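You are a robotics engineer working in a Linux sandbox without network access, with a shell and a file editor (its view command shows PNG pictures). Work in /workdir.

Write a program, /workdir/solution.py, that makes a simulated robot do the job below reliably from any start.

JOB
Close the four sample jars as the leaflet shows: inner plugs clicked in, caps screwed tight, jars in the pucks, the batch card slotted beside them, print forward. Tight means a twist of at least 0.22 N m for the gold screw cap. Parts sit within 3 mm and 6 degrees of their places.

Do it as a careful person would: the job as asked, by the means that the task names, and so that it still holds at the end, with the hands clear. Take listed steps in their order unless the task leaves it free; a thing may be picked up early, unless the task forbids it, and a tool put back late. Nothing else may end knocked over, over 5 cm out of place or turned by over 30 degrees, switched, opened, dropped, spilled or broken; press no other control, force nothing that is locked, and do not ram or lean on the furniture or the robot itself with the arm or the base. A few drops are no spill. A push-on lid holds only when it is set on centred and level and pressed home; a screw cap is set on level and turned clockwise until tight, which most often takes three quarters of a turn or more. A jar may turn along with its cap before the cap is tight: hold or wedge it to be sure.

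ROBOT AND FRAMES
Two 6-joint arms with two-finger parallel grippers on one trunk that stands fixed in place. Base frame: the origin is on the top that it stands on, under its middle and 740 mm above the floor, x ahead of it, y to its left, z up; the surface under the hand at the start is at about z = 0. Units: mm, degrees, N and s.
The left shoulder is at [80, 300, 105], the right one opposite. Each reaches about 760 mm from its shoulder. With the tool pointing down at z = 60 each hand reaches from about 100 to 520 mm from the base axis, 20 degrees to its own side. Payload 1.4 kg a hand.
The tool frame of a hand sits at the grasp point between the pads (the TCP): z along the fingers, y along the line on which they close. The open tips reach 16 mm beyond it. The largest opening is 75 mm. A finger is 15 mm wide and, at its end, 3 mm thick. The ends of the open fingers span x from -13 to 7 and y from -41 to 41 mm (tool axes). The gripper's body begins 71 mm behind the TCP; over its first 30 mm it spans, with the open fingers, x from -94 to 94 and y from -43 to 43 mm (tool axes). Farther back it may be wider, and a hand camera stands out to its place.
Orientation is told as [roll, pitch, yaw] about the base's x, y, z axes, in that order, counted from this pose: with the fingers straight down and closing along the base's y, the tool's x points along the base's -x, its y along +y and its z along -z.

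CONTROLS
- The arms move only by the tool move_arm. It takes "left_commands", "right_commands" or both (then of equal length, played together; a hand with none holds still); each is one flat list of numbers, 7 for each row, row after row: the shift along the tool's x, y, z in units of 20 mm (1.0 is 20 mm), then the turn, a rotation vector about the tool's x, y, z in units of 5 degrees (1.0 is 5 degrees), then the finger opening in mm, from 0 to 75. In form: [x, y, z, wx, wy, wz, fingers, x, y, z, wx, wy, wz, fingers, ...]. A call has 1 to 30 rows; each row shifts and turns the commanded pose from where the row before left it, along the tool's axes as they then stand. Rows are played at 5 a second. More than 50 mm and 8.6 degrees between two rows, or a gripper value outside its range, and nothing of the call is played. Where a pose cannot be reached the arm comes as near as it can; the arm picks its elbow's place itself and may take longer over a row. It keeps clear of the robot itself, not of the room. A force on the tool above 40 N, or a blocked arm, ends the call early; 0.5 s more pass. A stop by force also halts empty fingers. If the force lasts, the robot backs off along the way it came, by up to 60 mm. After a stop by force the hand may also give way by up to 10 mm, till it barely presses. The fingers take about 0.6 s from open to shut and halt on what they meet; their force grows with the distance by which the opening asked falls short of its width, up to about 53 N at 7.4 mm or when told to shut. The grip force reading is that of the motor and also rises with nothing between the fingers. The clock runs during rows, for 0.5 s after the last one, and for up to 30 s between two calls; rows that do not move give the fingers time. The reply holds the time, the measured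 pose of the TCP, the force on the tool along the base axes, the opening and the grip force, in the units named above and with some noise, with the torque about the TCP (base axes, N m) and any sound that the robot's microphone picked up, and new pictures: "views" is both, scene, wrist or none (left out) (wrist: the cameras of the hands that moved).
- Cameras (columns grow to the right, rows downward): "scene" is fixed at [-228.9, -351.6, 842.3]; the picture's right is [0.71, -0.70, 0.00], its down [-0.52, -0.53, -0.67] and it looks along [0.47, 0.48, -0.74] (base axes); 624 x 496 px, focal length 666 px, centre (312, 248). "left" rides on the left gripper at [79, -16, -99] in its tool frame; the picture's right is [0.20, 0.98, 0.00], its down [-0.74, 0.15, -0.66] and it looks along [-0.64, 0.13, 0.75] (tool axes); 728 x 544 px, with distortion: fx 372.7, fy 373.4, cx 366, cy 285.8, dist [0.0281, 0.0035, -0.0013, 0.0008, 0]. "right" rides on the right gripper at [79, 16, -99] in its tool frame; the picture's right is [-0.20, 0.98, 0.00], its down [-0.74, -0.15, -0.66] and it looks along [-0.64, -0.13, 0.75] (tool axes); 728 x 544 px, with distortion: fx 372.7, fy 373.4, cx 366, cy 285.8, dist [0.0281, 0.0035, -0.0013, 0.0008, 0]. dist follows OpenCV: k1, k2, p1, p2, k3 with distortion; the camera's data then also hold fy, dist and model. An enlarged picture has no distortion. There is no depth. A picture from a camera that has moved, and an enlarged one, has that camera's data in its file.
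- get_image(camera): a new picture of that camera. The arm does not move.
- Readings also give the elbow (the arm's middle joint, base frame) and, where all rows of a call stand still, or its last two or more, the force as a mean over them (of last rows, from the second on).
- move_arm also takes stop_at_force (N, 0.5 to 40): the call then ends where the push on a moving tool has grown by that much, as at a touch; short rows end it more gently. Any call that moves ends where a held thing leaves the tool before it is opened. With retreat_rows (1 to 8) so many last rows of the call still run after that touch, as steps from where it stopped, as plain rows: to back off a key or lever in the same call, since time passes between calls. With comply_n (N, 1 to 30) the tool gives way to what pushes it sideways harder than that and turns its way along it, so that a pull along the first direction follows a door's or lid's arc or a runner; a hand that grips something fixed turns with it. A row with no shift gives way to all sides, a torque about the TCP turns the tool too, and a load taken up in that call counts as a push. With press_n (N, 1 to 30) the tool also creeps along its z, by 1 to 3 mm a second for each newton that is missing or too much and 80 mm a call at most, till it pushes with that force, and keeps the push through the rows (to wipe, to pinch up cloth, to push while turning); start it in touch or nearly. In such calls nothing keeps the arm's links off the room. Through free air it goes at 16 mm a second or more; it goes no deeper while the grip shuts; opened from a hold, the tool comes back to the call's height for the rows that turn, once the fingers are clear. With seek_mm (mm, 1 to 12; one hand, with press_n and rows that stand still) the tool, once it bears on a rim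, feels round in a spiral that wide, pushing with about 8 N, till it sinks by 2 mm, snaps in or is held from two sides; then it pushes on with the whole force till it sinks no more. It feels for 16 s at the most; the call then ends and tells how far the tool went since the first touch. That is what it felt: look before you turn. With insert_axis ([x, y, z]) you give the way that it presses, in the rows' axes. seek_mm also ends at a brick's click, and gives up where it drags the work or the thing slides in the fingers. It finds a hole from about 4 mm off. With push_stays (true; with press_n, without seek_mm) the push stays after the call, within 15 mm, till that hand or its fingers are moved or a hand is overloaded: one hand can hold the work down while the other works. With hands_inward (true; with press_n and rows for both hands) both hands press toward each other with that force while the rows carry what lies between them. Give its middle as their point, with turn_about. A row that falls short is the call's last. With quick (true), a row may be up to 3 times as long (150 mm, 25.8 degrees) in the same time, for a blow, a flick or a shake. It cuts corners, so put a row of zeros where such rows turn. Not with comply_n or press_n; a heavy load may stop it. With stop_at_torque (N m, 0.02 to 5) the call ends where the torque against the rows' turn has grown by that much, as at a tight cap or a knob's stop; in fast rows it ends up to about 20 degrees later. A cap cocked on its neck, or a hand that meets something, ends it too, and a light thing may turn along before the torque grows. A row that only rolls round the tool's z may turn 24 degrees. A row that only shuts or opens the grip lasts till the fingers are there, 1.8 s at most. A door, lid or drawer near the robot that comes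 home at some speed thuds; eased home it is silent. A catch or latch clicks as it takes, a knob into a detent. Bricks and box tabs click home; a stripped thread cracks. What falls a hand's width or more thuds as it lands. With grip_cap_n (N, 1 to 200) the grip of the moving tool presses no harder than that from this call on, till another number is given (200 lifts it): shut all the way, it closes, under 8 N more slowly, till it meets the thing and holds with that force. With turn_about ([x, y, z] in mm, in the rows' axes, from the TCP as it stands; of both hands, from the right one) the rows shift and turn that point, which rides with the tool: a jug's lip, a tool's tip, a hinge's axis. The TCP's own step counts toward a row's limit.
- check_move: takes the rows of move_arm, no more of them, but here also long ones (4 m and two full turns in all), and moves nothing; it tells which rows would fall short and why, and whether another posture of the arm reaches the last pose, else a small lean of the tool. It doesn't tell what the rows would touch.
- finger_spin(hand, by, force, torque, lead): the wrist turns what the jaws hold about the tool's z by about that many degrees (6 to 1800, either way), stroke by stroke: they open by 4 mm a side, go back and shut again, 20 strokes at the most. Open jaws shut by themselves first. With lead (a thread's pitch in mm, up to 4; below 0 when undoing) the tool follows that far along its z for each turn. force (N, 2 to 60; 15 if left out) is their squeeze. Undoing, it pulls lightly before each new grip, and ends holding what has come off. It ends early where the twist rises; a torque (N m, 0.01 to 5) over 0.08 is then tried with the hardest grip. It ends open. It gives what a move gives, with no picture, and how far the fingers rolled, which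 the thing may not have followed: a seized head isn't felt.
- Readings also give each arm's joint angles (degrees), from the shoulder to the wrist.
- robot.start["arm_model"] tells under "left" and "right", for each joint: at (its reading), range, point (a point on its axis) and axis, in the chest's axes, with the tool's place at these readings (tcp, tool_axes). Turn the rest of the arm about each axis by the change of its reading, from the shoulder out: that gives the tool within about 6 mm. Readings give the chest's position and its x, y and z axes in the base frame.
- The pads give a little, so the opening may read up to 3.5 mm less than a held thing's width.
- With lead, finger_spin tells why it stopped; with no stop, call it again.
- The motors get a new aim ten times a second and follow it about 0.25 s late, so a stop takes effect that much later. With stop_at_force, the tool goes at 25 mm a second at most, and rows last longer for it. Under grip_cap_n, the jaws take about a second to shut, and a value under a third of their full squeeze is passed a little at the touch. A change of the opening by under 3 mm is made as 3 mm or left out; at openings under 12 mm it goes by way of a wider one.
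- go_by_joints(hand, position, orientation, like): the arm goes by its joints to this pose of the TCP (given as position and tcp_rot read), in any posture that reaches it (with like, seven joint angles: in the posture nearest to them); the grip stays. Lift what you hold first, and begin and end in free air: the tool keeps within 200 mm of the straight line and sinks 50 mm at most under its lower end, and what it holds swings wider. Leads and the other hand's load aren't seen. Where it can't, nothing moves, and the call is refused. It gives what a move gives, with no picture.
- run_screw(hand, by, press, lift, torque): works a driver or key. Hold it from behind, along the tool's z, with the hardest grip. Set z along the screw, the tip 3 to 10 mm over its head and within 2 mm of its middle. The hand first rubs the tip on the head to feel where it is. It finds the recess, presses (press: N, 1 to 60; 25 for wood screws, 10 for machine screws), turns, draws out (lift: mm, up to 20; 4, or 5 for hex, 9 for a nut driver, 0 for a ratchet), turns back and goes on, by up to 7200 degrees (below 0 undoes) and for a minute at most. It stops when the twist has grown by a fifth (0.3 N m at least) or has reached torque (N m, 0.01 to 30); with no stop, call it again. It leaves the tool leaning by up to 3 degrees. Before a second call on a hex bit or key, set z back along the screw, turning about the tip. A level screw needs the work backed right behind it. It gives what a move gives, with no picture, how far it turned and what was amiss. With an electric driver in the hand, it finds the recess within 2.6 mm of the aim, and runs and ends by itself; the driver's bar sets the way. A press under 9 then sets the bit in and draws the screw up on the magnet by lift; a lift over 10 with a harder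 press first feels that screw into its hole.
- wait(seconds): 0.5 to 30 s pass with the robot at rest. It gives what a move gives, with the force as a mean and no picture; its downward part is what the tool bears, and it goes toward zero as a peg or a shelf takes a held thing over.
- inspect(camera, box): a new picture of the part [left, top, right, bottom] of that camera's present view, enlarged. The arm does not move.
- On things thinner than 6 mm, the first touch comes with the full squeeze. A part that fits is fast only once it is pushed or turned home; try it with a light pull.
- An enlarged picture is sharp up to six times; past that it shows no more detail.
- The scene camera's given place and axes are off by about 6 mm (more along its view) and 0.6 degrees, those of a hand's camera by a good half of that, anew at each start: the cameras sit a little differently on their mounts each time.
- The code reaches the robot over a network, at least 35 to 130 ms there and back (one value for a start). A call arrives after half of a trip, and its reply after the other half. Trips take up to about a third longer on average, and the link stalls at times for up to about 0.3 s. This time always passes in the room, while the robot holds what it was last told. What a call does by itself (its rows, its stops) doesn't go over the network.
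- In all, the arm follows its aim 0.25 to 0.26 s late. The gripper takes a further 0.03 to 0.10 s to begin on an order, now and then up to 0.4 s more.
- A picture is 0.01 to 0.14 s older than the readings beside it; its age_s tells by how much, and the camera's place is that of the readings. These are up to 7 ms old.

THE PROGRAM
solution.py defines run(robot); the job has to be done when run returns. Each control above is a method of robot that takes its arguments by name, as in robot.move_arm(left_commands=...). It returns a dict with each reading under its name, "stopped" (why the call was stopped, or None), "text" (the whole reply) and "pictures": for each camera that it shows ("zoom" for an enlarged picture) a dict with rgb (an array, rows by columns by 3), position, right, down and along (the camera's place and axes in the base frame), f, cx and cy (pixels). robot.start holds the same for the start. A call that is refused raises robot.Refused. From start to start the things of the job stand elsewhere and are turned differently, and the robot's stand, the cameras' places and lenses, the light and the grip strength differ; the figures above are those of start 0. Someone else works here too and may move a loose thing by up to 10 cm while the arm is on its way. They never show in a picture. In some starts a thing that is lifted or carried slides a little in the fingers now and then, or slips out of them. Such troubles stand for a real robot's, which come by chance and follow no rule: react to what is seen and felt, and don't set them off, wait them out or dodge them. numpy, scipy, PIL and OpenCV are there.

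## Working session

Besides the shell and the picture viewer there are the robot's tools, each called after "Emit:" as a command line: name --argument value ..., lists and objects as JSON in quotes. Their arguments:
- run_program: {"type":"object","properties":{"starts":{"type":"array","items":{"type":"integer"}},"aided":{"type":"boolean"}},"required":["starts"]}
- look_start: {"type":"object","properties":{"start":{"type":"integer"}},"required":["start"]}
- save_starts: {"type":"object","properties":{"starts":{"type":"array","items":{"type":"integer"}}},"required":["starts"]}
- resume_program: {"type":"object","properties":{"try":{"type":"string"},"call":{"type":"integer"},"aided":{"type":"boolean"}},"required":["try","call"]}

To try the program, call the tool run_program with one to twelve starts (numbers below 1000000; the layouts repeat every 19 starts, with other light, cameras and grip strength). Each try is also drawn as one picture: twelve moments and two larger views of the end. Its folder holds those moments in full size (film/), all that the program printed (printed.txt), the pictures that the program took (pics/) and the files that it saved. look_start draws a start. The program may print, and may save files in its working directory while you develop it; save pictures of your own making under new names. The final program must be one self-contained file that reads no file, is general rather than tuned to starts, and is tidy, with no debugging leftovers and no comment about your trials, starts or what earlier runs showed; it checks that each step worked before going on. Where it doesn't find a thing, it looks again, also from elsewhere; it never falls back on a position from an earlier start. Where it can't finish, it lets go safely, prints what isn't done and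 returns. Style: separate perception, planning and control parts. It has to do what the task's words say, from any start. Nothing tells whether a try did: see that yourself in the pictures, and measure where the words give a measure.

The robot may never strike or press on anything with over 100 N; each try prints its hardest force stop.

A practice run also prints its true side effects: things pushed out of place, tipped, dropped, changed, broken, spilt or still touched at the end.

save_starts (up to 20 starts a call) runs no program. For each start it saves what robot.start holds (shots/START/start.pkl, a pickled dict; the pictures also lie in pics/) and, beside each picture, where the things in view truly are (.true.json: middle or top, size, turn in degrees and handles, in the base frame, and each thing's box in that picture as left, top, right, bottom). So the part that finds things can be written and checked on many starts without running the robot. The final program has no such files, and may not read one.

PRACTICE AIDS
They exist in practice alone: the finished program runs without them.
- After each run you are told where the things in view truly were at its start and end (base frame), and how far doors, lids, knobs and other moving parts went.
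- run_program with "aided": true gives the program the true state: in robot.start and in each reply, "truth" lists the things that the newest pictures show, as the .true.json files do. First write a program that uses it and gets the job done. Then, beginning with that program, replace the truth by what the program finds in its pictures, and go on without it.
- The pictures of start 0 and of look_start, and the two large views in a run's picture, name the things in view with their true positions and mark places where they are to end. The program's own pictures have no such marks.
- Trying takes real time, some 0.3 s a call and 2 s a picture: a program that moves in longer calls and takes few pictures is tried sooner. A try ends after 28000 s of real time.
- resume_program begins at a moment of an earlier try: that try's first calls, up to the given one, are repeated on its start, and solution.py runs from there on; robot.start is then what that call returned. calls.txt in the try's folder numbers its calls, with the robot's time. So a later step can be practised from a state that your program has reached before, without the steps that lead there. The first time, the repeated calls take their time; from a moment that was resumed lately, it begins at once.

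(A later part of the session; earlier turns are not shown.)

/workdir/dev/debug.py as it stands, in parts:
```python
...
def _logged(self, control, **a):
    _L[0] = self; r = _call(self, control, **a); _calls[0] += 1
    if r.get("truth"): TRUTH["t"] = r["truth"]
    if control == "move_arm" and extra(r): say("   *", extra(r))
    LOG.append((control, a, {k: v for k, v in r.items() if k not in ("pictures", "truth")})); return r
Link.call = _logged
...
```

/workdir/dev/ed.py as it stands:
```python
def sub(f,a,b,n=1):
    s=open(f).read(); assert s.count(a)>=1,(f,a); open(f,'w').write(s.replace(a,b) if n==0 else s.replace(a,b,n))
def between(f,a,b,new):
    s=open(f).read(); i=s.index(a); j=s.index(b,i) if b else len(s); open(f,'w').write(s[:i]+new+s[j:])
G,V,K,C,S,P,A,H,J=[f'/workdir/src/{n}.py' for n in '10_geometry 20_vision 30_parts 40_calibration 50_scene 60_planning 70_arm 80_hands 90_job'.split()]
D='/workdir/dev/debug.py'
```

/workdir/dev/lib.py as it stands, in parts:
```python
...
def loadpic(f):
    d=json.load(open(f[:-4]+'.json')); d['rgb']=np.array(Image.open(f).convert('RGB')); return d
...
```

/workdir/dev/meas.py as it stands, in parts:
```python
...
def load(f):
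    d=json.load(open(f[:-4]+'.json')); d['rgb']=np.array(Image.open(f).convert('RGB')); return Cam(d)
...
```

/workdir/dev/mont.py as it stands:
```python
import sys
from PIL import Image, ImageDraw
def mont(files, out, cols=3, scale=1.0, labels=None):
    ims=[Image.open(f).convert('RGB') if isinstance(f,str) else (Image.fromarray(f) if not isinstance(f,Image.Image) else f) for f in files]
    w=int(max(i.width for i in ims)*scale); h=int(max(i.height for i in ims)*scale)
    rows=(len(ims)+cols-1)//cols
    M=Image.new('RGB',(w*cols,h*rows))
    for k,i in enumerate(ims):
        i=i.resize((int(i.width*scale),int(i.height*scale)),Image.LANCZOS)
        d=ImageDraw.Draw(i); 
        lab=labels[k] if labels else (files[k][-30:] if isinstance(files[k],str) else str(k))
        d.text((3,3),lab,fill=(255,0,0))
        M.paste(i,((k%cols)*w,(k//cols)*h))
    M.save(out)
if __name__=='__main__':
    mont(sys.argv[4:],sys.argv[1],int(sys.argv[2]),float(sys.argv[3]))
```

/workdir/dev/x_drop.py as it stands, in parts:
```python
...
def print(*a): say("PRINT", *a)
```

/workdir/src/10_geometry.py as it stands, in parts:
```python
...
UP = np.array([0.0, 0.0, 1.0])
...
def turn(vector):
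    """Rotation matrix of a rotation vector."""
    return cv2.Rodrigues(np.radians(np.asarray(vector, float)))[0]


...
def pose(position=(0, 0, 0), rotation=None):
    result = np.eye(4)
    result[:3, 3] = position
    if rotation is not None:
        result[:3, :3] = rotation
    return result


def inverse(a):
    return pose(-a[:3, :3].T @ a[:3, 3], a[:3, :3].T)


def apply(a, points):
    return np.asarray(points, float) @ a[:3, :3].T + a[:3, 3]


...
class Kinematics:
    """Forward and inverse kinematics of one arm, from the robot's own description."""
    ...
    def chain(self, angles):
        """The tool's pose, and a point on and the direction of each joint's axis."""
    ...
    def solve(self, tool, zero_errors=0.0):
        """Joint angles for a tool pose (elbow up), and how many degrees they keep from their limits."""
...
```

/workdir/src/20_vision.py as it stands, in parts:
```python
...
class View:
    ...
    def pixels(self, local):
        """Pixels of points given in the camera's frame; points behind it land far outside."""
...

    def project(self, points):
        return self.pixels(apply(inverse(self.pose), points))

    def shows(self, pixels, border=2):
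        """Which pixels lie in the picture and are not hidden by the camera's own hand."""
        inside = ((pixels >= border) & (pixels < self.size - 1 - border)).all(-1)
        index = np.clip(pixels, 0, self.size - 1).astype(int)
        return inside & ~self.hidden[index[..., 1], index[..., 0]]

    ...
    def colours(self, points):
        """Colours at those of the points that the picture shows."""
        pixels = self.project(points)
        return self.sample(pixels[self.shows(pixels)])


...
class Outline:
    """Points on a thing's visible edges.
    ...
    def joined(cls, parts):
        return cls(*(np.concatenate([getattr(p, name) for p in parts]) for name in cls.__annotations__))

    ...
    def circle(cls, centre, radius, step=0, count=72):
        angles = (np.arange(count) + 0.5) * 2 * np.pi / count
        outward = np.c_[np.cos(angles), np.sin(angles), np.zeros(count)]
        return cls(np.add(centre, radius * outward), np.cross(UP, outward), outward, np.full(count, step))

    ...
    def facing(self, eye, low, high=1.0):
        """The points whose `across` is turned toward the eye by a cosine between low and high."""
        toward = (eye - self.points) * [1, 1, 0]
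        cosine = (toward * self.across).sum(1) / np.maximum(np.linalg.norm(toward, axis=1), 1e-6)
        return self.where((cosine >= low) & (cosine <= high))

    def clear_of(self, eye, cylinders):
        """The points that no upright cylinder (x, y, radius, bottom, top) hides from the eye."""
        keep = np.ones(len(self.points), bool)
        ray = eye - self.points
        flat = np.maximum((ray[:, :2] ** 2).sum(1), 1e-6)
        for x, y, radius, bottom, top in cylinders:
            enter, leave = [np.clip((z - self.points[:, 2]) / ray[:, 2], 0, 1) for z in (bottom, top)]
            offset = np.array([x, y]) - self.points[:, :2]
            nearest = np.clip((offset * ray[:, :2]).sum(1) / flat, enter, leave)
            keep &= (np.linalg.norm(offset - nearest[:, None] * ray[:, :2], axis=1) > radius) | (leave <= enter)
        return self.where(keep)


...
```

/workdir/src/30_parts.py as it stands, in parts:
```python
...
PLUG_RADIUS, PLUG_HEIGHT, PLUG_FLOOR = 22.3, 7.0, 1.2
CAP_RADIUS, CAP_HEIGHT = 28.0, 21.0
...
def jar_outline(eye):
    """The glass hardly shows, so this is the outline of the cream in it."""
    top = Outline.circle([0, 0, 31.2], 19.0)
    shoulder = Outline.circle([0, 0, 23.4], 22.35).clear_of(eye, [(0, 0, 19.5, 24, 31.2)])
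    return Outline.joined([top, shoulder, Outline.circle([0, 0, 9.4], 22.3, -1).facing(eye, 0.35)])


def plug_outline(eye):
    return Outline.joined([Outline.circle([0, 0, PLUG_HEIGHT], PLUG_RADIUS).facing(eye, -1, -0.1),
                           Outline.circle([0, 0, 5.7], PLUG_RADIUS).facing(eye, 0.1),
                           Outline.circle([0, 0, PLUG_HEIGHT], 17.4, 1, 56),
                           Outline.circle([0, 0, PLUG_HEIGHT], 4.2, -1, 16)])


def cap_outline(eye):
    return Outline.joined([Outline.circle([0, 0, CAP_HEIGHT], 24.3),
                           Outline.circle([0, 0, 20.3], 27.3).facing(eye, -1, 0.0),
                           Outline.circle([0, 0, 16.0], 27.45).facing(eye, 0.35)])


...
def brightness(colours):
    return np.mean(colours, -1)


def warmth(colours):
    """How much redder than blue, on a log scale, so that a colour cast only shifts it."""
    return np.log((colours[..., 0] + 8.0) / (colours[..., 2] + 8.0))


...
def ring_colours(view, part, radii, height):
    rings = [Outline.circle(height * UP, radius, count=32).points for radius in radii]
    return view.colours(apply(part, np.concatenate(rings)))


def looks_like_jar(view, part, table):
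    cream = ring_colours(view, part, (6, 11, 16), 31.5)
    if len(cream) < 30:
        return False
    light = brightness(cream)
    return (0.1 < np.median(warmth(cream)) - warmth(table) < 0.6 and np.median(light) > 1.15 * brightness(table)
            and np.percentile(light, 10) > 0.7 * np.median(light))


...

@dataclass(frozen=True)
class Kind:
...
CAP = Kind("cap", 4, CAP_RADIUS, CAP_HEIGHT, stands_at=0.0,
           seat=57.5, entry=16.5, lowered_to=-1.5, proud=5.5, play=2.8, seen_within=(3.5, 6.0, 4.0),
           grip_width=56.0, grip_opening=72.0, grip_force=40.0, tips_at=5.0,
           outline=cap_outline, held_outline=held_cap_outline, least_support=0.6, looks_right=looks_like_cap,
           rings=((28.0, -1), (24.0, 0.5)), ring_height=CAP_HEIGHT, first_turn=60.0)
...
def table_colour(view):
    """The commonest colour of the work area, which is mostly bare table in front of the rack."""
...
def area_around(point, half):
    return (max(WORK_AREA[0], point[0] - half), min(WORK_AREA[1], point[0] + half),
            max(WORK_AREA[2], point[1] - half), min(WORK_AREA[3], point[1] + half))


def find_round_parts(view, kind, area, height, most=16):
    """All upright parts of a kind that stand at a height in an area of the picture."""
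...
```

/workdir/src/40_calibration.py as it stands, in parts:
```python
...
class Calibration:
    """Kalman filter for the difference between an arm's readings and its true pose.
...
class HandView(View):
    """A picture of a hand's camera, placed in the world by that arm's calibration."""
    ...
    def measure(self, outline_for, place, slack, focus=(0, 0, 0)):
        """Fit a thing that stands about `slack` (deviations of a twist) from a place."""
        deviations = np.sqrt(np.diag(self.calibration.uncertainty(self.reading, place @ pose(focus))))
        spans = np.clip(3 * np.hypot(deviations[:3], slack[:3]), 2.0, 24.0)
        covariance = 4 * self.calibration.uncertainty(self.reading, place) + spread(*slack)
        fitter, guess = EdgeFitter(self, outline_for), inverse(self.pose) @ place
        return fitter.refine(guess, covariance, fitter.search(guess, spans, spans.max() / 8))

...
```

```bash
cd /workdir/dev && cat lib.py | head -50; cat rv.py; ls ../runs/050_start100/pics | head -12; ls ../runs/050_start100/pics | wc -l; cat ../runs/050_start100/calls.txt | sed -n 195,210p | cut -c1-150
```

```text
import glob,pickle,json,sys,time
sys.path.insert(0,'/workdir/dev')
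for _f in sorted(glob.glob('/workdir/src/*.py')): exec(compile(open(_f).read(),_f,'exec'))
from mont import mont
from PIL import Image
def loadpic(f):
    d=json.load(open(f[:-4]+'.json')); d['rgb']=np.array(Image.open(f).convert('RGB')); return d
def rd(L,h): return pose(L[h+'_position'],Rotation.from_euler('xyz',L[h+'_tcp_rot'],degrees=True).as_matrix()@FINGERS_DOWN)
def dots(view,pix,k=1,im=None,col=(255,0,0),gain=1):
    if im is None: im=cv2.resize(np.clip(view.rgb*float(gain),0,255).astype(np.uint8),None,fx=k,fy=k,interpolation=cv2.INTER_CUBIC)
    for u,v in (np.reshape(pix,(-1,2))+.5)*k-.5:
        if abs(u)<5e3 and abs(v)<5e3: cv2.circle(im,(int(u*16),int(v*16)),12,col,-1,cv2.LINE_AA,4)
    return im
def rays(view,uv):
    K=np.array([[view.focal[0],0,view.centre[0]],[0,view.focal[1],view.centre[1]],[0,0,1]])
    n=cv2.undistortPoints(np.array(uv,float).reshape(-1,1,2),K,view.distortion)[:,0]
    return np.c_[n,np.ones(len(n))]
np.set_printoptions(precision=2,suppress=True,linewidth=170)
# replay helper: rebuild the views of a run
from lib import *
class Run:
    def __init__(s,run):
        s.dir=glob.glob(f'/workdir/runs/{run}*')[0]+'/'
        s.start,s.LOG,s.VIEWS=pickle.load(open(s.dir+'log.pkl','rb'))[:3]
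        s.pics=[p for p in sorted(glob.glob(s.dir+'pics/*.png'),key=lambda p:int(p.split('/')[-1].split('_')[0])) if not p.split('/')[-1].startswith('000')]
        s.kin={h:Kinematics(s.start,h) for h in('left','right')}
    def view(s,call):
        k=[v[0] for v in s.VIEWS].index(call); c,side,reading,tic,width,state,cov,load=s.VIEWS[k][:8]
        cal=Calibration(s.kin[side]); cal.state=state.copy(); cal.covariance=cov.copy(); cal.angles=s.kin[side].solve(reading)[0]
        v=HandView(loadpic(s.pics[k]),cal,reading,tic,width); v.load=load; v.side=side
        return v
000_left.json
000_left.png
000_right.json
000_right.png
000_scene.json
000_scene.png
004_left.json
004_left.png
010_right.json
010_right.png
016_left.json
016_left.png
256
195 299.2 s move_arm
196 300.2 s move_arm
197 300.4 s check_move
198 303.4 s move_arm
199 305.9 s wait
200 305.9 s get_image
201 306.0 s get_image
202 307.2 s move_arm
203 308.5 s move_arm
204 308.6 s check_move
205 310.6 s move_arm
206 310.6 s get_image
207 312.9 s check_move
208 315.7 s move_arm
209 315.7 s get_image
210 317.8 s check_move
```

```bash
cd /workdir/dev && cat > fallen.py <<'EOF'
# collect all hand pictures of the drop runs that show a part that is not upright at a usual height
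from lib import *
def odd(t):
    n=t['name']
    if not n.endswith(('jar','plug','cap','card')): return False
    if t['tilt']>5: return True
    z=t['foot_top_z'][0]
    return min(abs(z-h) for h in {'jar':(0,30),'plug':(0,20,67),'cap':(0,58,60),'card':(12,)}[n.split()[-1]])>1.5
def collect(runs):
    out=[]
    for d in sorted(glob.glob(runs)):
        start,LOG,VIEWS=pickle.load(open(d+'/log.pkl','rb'))[:3]
        for v in VIEWS:
            f=f'{d}/pics/{v[0]:03d}_{v[1]}.png'
            out.append((d,v,f))
    return out
if __name__=='__main__':
    import os
    print(sorted(os.listdir('/workdir/runs/050_start100/pics'))[100:130])
EOF
python3 fallen.py; python3 - <<'EOF'
import pickle
V=pickle.load(open('/workdir/runs/050_start100/log.pkl','rb'))[2]
print([v[0] for v in V][40:70])
EOF
cat ../runs/050_start100/pics/2*_left.json | head -c 600
```

```text
['235_left.json', '235_left.png', '240_left.json', '240_left.png', '243_left.json', '243_left.png', '246_left.json', '246_left.png', '250_left.json', '250_left.png', '252_left.json', '252_left.png', '270_left.json', '270_left.png', '272_left.json', '272_left.png', '281_left.json', '281_left.png', '295_left.json', '295_left.png', '298_left.json', '298_left.png', '301_left.json', '301_left.png', '304_left.json', '304_left.png', '310_left.json', '310_left.png', '312_left.json', '312_left.png']
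[177, 180, 187, 189, 206, 209, 212, 215, 217, 234, 236, 244, 257, 260, 263, 266, 271, 273, 289, 292, 295, 298, 301, 304, 307, 310, 313, 316, 319, 322]
{"position": [248.3, 294.3, 246.0], "right": [-0.9811, -0.1838, -0.0612], "down": [-0.1734, 0.6922, 0.7005], "along": [-0.0864, 0.6978, -0.711], "f": 372.7, "cx": 366.0, "cy": 285.8, "fy": 373.4, "dist": [0.0281, 0.0035, -0.0013, 0.0008, 0], "model": "radial", "age_s": 0.026}{"position": [21.3, 475.0, 249.5], "right": [-0.2859, 0.9567, 0.0535], "down": [0.7089, 0.1736, 0.6836], "along": [0.6447, 0.2334, -0.7279], "f": 372.7, "cx": 366.0, "cy": 285.8, "fy": 373.4, "dist": [0.0281, 0.0035, -0.0013, 0.0008, 0], "model": "radial", "age_s": 0.034}{"position": [182.2, 367.0, 194.6], "right": [-0.912
```

```bash
cd /workdir/dev && cat > rv.py <<'EOF'
# replay helper: rebuild the views of a run
from lib import *
class Run:
    def __init__(s,run):
        s.dir=glob.glob(f'/workdir/runs/{run}*')[0]+'/'
        s.start,s.LOG,s.VIEWS=pickle.load(open(s.dir+'log.pkl','rb'))[:3]
        pics=[p for p in sorted(glob.glob(s.dir+'pics/*.png'),key=lambda p:int(p.split('/')[-1].split('_')[0])) if not p.split('/')[-1].startswith('000')]
        s.pics=dict(zip([n+1 for n,l in enumerate(s.LOG) if l[0]=='get_image'],pics))
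        s.kin={h:Kinematics(s.start,h) for h in('left','right')}
    def view(s,call):
        k=[v[0] for v in s.VIEWS].index(call); c,side,reading,tic,width,state,cov,load=s.VIEWS[k][:8]
        cal=Calibration(s.kin[side]); cal.state=state.copy(); cal.covariance=cov.copy(); cal.angles=s.kin[side].solve(reading)[0]
        v=HandView(loadpic(s.pics[call]),cal,reading,tic,width); v.load=load; v.side=side; v.call=call
        v.truth=s.LOG[call-1][2].get('truth')
        return v
    def best(s,point,after,before=9999,n=1):
        out=[]
        for V in s.VIEWS:
            if after<=V[0]<=before and V[7] is None:
                v=s.view(V[0]); p=v.project(np.array(point,float))
                if v.shows(p,border=40): out.append((np.linalg.norm(v.pose[:3,3]-point),v))
        return [v for _,v in sorted(out,key=lambda a:a[0])[:n]]
def crop(v,point,half=45,size=300):
    p=v.project(np.array(point,float)); d=np.linalg.norm(v.pose[:3,3]-point); h=half*373/d
    M=np.float32([[size/2/h,0,size/2-p[0]*size/2/h],[0,size/2/h,size/2-p[1]*size/2/h]])
    return cv2.warpAffine(v.rgb,M,(size,size),flags=cv2.INTER_CUBIC)
EOF
sed -i 's/LOG.append((control, a, {k: v for k, v in r.items() if k not in ("pictures", "truth")}))/LOG.append((control, a, {k: v for k, v in r.items() if k != "pictures" and (k != "truth" or control == "get_image")}))/' debug.py
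cat > t1.py <<'EOF'
from rv import *
cases=[('100',[127,318,21],133,200,'jar 180'),('100',[341,448,9],201,265,'plug 20'),('100',[273,474,18],201,400,'plug 22'),('100',[299,364,4],284,340,'plug 180'),('100',[281,175,11],356,380,'cap 180'),
('101',[271,420,4],187,400,'plug 180'),('101',[398,536,8],258,400,'plug 17'),('101',[54,87,28],358,400,'cap 90'),('102',[241,376,21],41,300,'jar 180'),('103',[243,-120,27],202,340,'jar 90'),('103',[285,-121,30],351,500,'cap 113'),
('104',[151,219,26],747,800,'cap 156'),('104',[468,60,7],808,900,'card'),('105',[302,428,12],206,400,'plug base'),('105',[476,-153,6],437,500,'card'),('106',[341,255,22],192,400,'plug 39'),('106',[411,-262,12],379,500,'card'),('107',[195,415,8],294,400,'plug 168'),('107',[466,-101,7],412,500,'card'),('103',[355,32,62],133,160,'jar on puck')]
ims=[];lab=[]
for s,p,a,b,l in cases:
    R=Run('050_start'+s); v=R.best(p,a,b)
    if v: ims.append(crop(v[0],p,55,280)); lab.append(f'{s} {l} #{v[0].call}')
mont(ims,'/workdir/v/a.png',5,1,lab)
EOF
python3 t1.py
```

```text
(no output)
```

View /workdir/v/a.png

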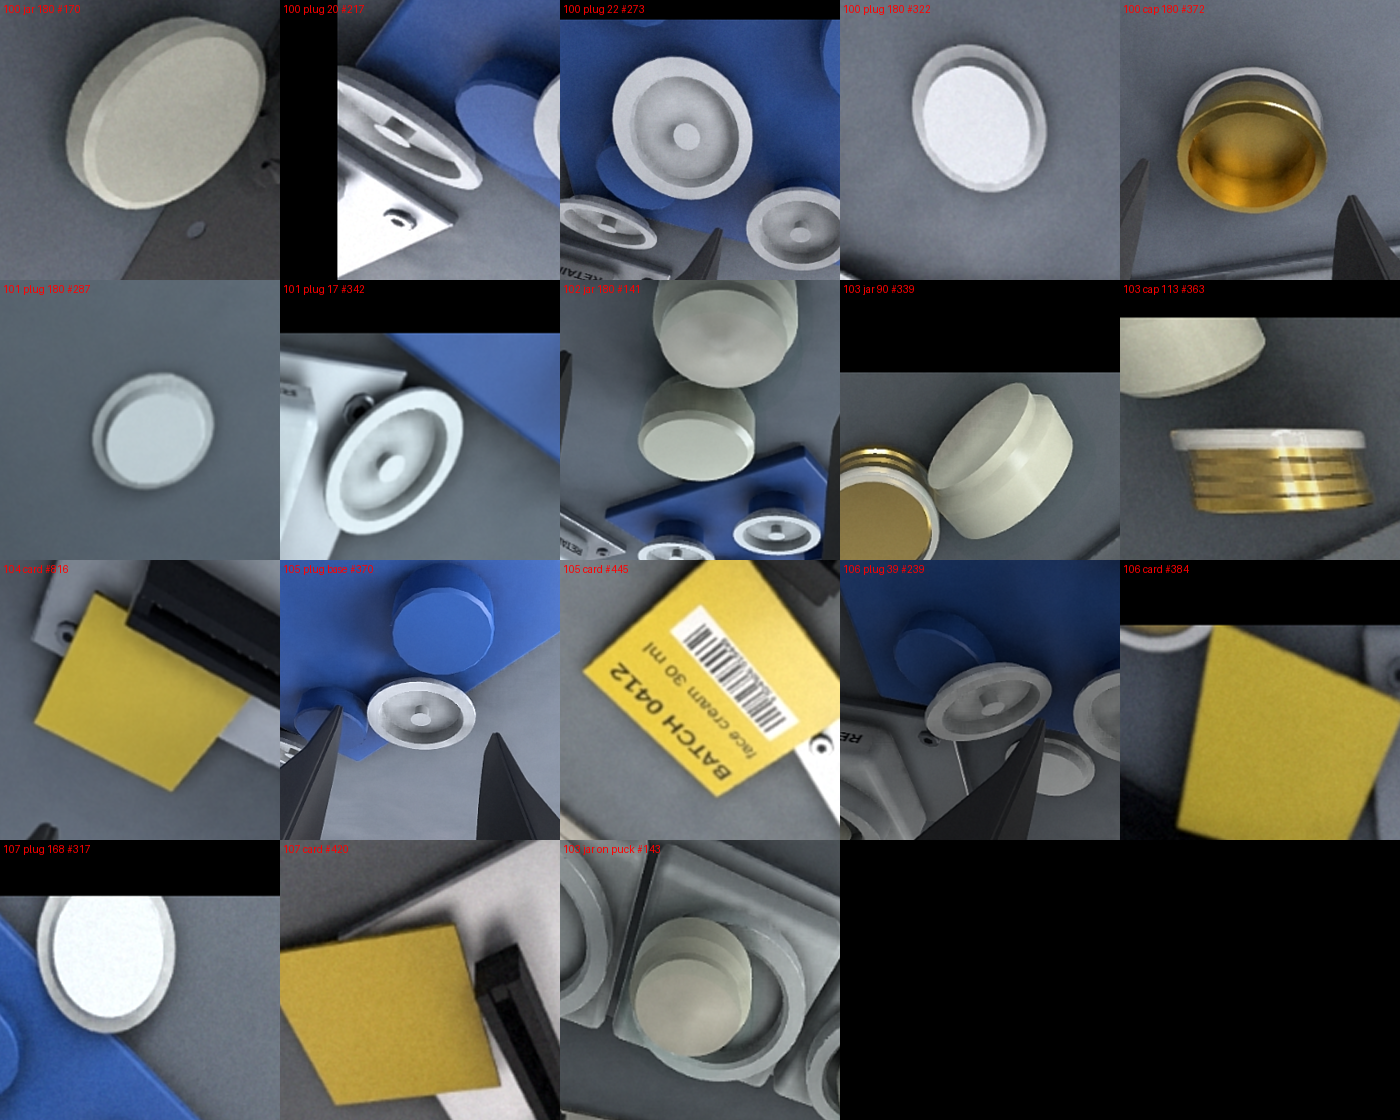

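```bash
cd /workdir
cd dev && cat > t2.py <<'EOF'
from rv import *
from scipy.optimize import minimize
def flip(p,h): return pose([p[0],p[1],h],turn([180,0,0]))
def under(kind,P):
    def f(eye):
        if kind=='jar': return Outline.joined([Outline.circle([0,0,P[1]],P[0]),Outline.circle([0,0,9.4],22.3).facing(eye,0.2),Outline.circle([0,0,23.4],22.35).facing(eye,0.35)])
        if kind=='plug': return Outline.joined([Outline.circle([0,0,0],P[0]),Outline.circle([0,0,P[1]],22.3).facing(eye,-1,-0.1),Outline.circle([0,0,7],22.3).facing(eye,0.1)])
        if kind=='cap': return Outline.joined([Outline.circle([0,0,0],P[0]),Outline.circle([0,0,0],P[1]).facing(eye,-1,0.0),Outline.circle([0,0,20.3],27.5).facing(eye,0.35)])
    return f
cases=[('jar','100',[127,318,21],133,200,41,(20.5,7.0)),('jar','102',[241,376,21],41,300,41,(20.5,7.0)),('plug','100',[299,364,4],284,340,7,(18.5,5.5)),('plug','101',[271,420,4],187,400,7,(18.5,5.5)),('cap','100',[281,175,11],356,380,21,(23.5,27.3))]
ims=[];lab=[]
for kind,s,p,a,b,h,P in cases:
    R=Run('050_start'+s)
    for v in R.best(p,a,b,2):
        f=under(kind,P); fit=v.measure(f,flip(p,h),(3,3,1,0.5,0.5,.01))
        o=f(inverse(fit.in_camera)[:3,3]); pix=v.pixels(apply(fit.in_camera,o.points))
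        c=v.project(np.array(p,float)); hh=40*373/np.linalg.norm(v.pose[:3,3]-p); k=350/2/hh
        im=crop(v,p,40,350)
        for u,w in (pix-c)*k+175: cv2.circle(im,(int(u*16),int(w*16)),12,(255,0,0),-1,cv2.LINE_AA,4)
        ims.append(im); lab.append(f'{kind} {fit.support:.2f} z{(v.pose@fit.in_camera)[2,3]:.1f}')
mont(ims,'/workdir/v/a.png',4,1,lab)
EOF
python3 t2.py
```

```text
(no output)
```

View /workdir/v/a.png

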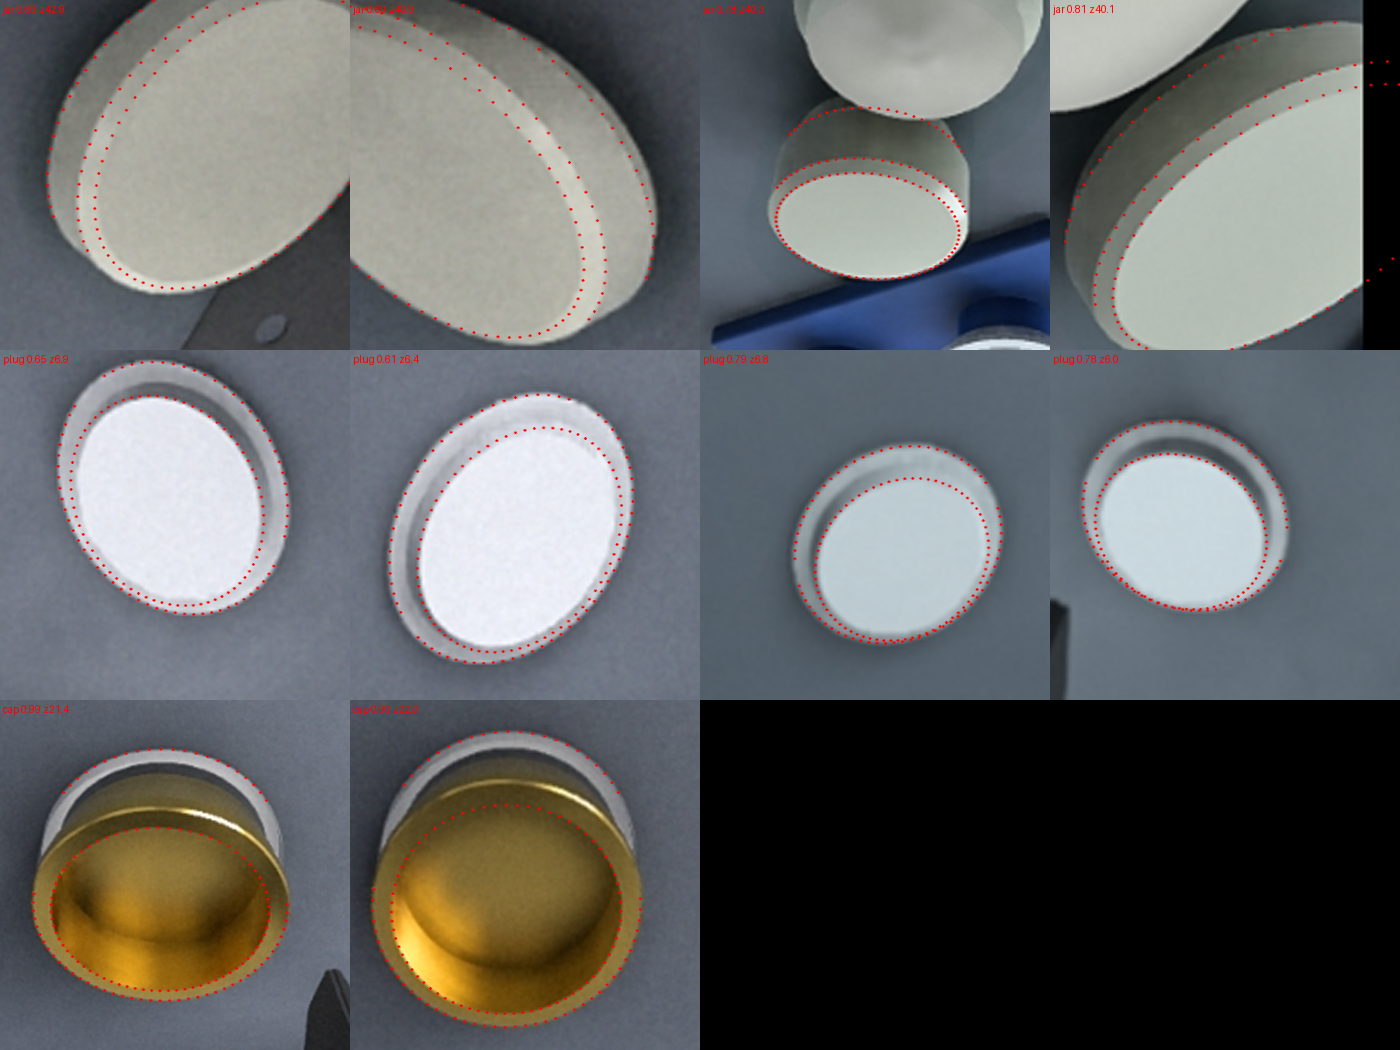

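```bash
cd /workdir/dev && cat > t3.py <<'EOF'
exec(open('t2.py').read().split('ims=[]')[0])
V={k:[] for k in('jar','plug','cap')}
for kind,s,p,a,b,h,P in cases:
    V[kind]+=[(v,p,h) for v in Run('050_start'+s).best(p,a,b,4)]
for kind,A,B in(('jar',(19.8,20.2,20.6,21),(6,6.5,7,7.5)),('plug',(17.3,17.6,17.9,18.2),(4.5,5,5.5,6)),('cap',(23.2,23.5,23.8),(27.0,27.3,27.6))):
    print(kind,B)
    for a in A:
        row=[]
        for b in B:
            F=[(v.measure(under(kind,(a,b)),flip(p,h),(3,3,3,3,3,.01)),v,h) for v,p,h in V[kind]]
            row.append(f"{np.mean([f.support for f,v,h in F]):.3f} z{np.median([(v.pose@f.in_camera)[2,3]-h for f,v,h in F]):+.1f}")
        print(a,row)
EOF
python3 t3.py
```

```text
jar (6, 6.5, 7, 7.5)
19.8 ['0.648 z+0.6', '0.742 z+1.4', '0.831 z+1.9', '0.845 z+2.5']
20.2 ['0.744 z-0.8', '0.821 z-0.0', '0.810 z+1.4', '0.791 z+3.1']
20.6 ['0.794 z-1.5', '0.769 z-0.0', '0.707 z+1.9', '0.631 z+4.0']
21 ['0.709 z-1.2', '0.678 z+0.2', '0.621 z+1.9', '0.595 z+2.3']
plug (4.5, 5, 5.5, 6)
17.3 ['0.750 z-0.3', '0.765 z+0.1', '0.772 z+0.5', '0.790 z+0.6']
17.6 ['0.832 z-1.5', '0.848 z-1.2', '0.861 z-1.0', '0.864 z-0.8']
17.9 ['0.880 z-2.5', '0.881 z-2.1', '0.866 z-1.3', '0.834 z-0.2']
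18.2 ['0.787 z-2.0', '0.775 z-1.1', '0.762 z-0.3', '0.768 z+0.4']
cap (27.0, 27.3, 27.6)
23.2 ['0.892 z+2.6', '0.917 z+1.7', '0.836 z+0.5']
23.5 ['0.900 z+1.5', '0.963 z+1.0', '0.944 z+0.1']
23.8 ['0.824 z+0.4', '0.961 z+0.2', '0.963 z-0.2']
```

```bash
cd /workdir/dev && cat > t4.py <<'EOF'
from rv import *
import random
random.seed(1)
out=[]
for d in sorted(glob.glob('/workdir/runs/049_*')):
    R=Run(d.split('/')[-1])
    for V in R.VIEWS[2:16]:
        v=R.view(V[0]); table=table_colour(v)
        for t in find_round_parts(v,CAP,area_around(v.pose[:3,3],450),0.0):
            rim=ring_colours(v,t.pose,(25.8,),CAP_HEIGHT)
            if len(rim)>10: out.append(np.percentile(warmth(rim),[25,50,75])-warmth(table))
out=np.array(out); print(len(out)); print(np.percentile(out,[0,5,50,95,99,100],axis=0))
R=Run('050_start100')
for V in R.VIEWS:
    if 356<V[0]<375 and V[7] is None:
        v=R.view(V[0]); table=table_colour(v)
        for t in find_round_parts(v,CAP,area_around(np.array([281,175]),40),0.0):
            print(V[0],np.percentile(warmth(ring_colours(v,t.pose,(25.8,),CAP_HEIGHT)),[25,50,75])-warmth(table))
k=R.kin['left']; print(k.wrist_in_tool,k.limits)
tool,points,axes=k.chain(k.reference); print(apply(inverse(tool),points))
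EOF
timeout 550 python3 t4.py
```

```text
144
[[0.07 0.11 0.12]
 [0.14 0.16 0.18]
 [0.16 0.18 0.22]
 [0.19 0.21 0.27]
 [0.21 0.24 0.32]
 [0.22 0.28 0.51]]
[ -43.95    0.   -166.3 ] [[-148.  173.]
 [ -88.  118.]
 [   2.  175.]
 [ -88.   88.]
 [   2.  178.]
 [-118.  118.]]
[[ 337.47    2.06   52.84]
 [ 318.25    1.89   11.57]
 [ 208.03    1.37 -228.34]
 [ -43.99   -0.03 -240.27]
 [ -83.49   -0.3  -166.3 ]
 [ -43.95    0.   -130.95]]
```

```bash
cd /workdir/dev && cat > e1.py <<'EOF'
from ed import *
sub(K,'''    """The glass hardly shows, so this is the outline of the cream in it."""
''','''    """The glass hardly shows, so this is the outline of the cream in it."""
    if eye[2] < 0:
        return Outline.joined([Outline.circle([0, 0, 6.7], 20.1), Outline.circle([0, 0, 9.4], 22.3).facing(eye, 0.2),
                               Outline.circle([0, 0, 23.4], 22.35).facing(eye, 0.35)])
''')
sub(K,'''def plug_outline(eye):
''','''def plug_outline(eye):
    if eye[2] < 0:
        flange = Outline.circle([0, 0, 6.2], PLUG_RADIUS)
        return Outline.joined([Outline.circle([0, 0, 0], 17.7), flange.clear_of(eye, [(0, 0, 18.2, 0, 6)])])
''')
sub(K,'''def cap_outline(eye):
''','''def cap_outline(eye):
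    if eye[2] < 0:
        return Outline.joined([Outline.circle([0, 0, 0], 23.7), Outline.circle([0, 0, 0], 27.4).facing(eye, -1, 0.0),
                               Outline.circle([0, 0, 20.3], 27.5).facing(eye, 0.35)])
''')
sub(V,'''            enter, leave = [np.clip((z - self.points[:, 2]) / ray[:, 2], 0, 1) for z in (bottom, top)]
''','''            enter, leave = np.sort([np.clip((z - self.points[:, 2]) / ray[:, 2], 0, 1) for z in (bottom, top)], 0)
''')
sub(V,'''    def project(self, points):
''','''    def rays(self, pixels):
        """Unit vectors, in the camera's frame, toward what pixels show."""
        bent = ((pixels - self.centre) / self.focal).reshape(-1, 1, 2)
        rays = np.c_[cv2.undistortPoints(bent, np.eye(3), self.distortion)[:, 0], np.ones(len(bent))]
        return rays / np.linalg.norm(rays, axis=1)[:, None]

    def project(self, points):
''')
between(K,'def looks_like_jar','@dataclass(frozen=True)','''def eye_of(view, part):
    return apply(inverse(part), view.pose[:3, 3])


def looks_like_jar(view, part, table):
    cream = ring_colours(view, part, (6, 11, 16), 31.5 if eye_of(view, part)[2] > 0 else 6.7)
    if len(cream) < 30:
        return False
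    light = brightness(cream)
    return (0.1 < np.median(warmth(cream)) - warmth(table) < 0.6 and np.median(light) > 1.15 * brightness(table)
            and np.percentile(light, 10) > 0.7 * np.median(light))


def looks_like_plug(view, part, table):
    white = ring_colours(view, part, *(((19.8,), PLUG_HEIGHT) if eye_of(view, part)[2] > 0 else ((5, 14), 0.0)))
    return (len(white) >= 10 and abs(np.median(warmth(white)) - warmth(table) - 0.1) < 0.3
            and np.percentile(brightness(white), 20) > 1.15 * brightness(table))


def looks_like_cap(view, part, table):
    """A cap is gold but for a white ring round its top."""
    def is_gold(colours):
        return len(colours) >= 15 and np.median(warmth(colours)) - warmth(table) > 0.45
    eye = eye_of(view, part)
    if eye[2] < 0:
        return is_gold(ring_colours(view, part, (25.6,), 0.0))
    wall = Outline.circle([0, 0, 0], CAP_RADIUS).facing(eye, 0.4).points
    side = view.colours(apply(part, np.concatenate([wall + z * UP for z in (5, 8, 11)])))
    return ((is_gold(ring_colours(view, part, (10, 16, 21), 18.0)) or is_gold(side))
            and not is_gold(ring_colours(view, part, (25.8,), CAP_HEIGHT)))


''')
EOF
python3 e1.py; cat > proto.py <<'EOF'
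from rv import *
def round_edges(view):
    """Cones (a camera-frame rotation with z along the cone, x along its long axis; tangents of its half angles) that arcs of the picture lie on."""
    image = view.image * (110.0 / brightness(table_colour(view)))
    image = cv2.GaussianBlur(image, (0, 0), 0.8)
    dx, dy = (cv2.Sobel(image, cv2.CV_32F, *order).astype(np.int16) for order in ((1, 0), (0, 1)))
    edges = cv2.Canny(dx, dy, 12, 24, L2gradient=True) * ~view.hidden
    cones = []
    for curve in cv2.findContours(edges, cv2.RETR_LIST, cv2.CHAIN_APPROX_NONE)[0]:
        if len(curve) < 70: continue
        rays = view.rays(curve[:, 0].astype(float))
        for length in (70, 110, 170, 260, 400):
            for first in range(0, len(rays) - length + 1, length // 4):
                arc = rays[first:first + length:length // 30]
                values, vectors = np.linalg.eigh(...)
EOF
echo
```

```text
(no output)
```

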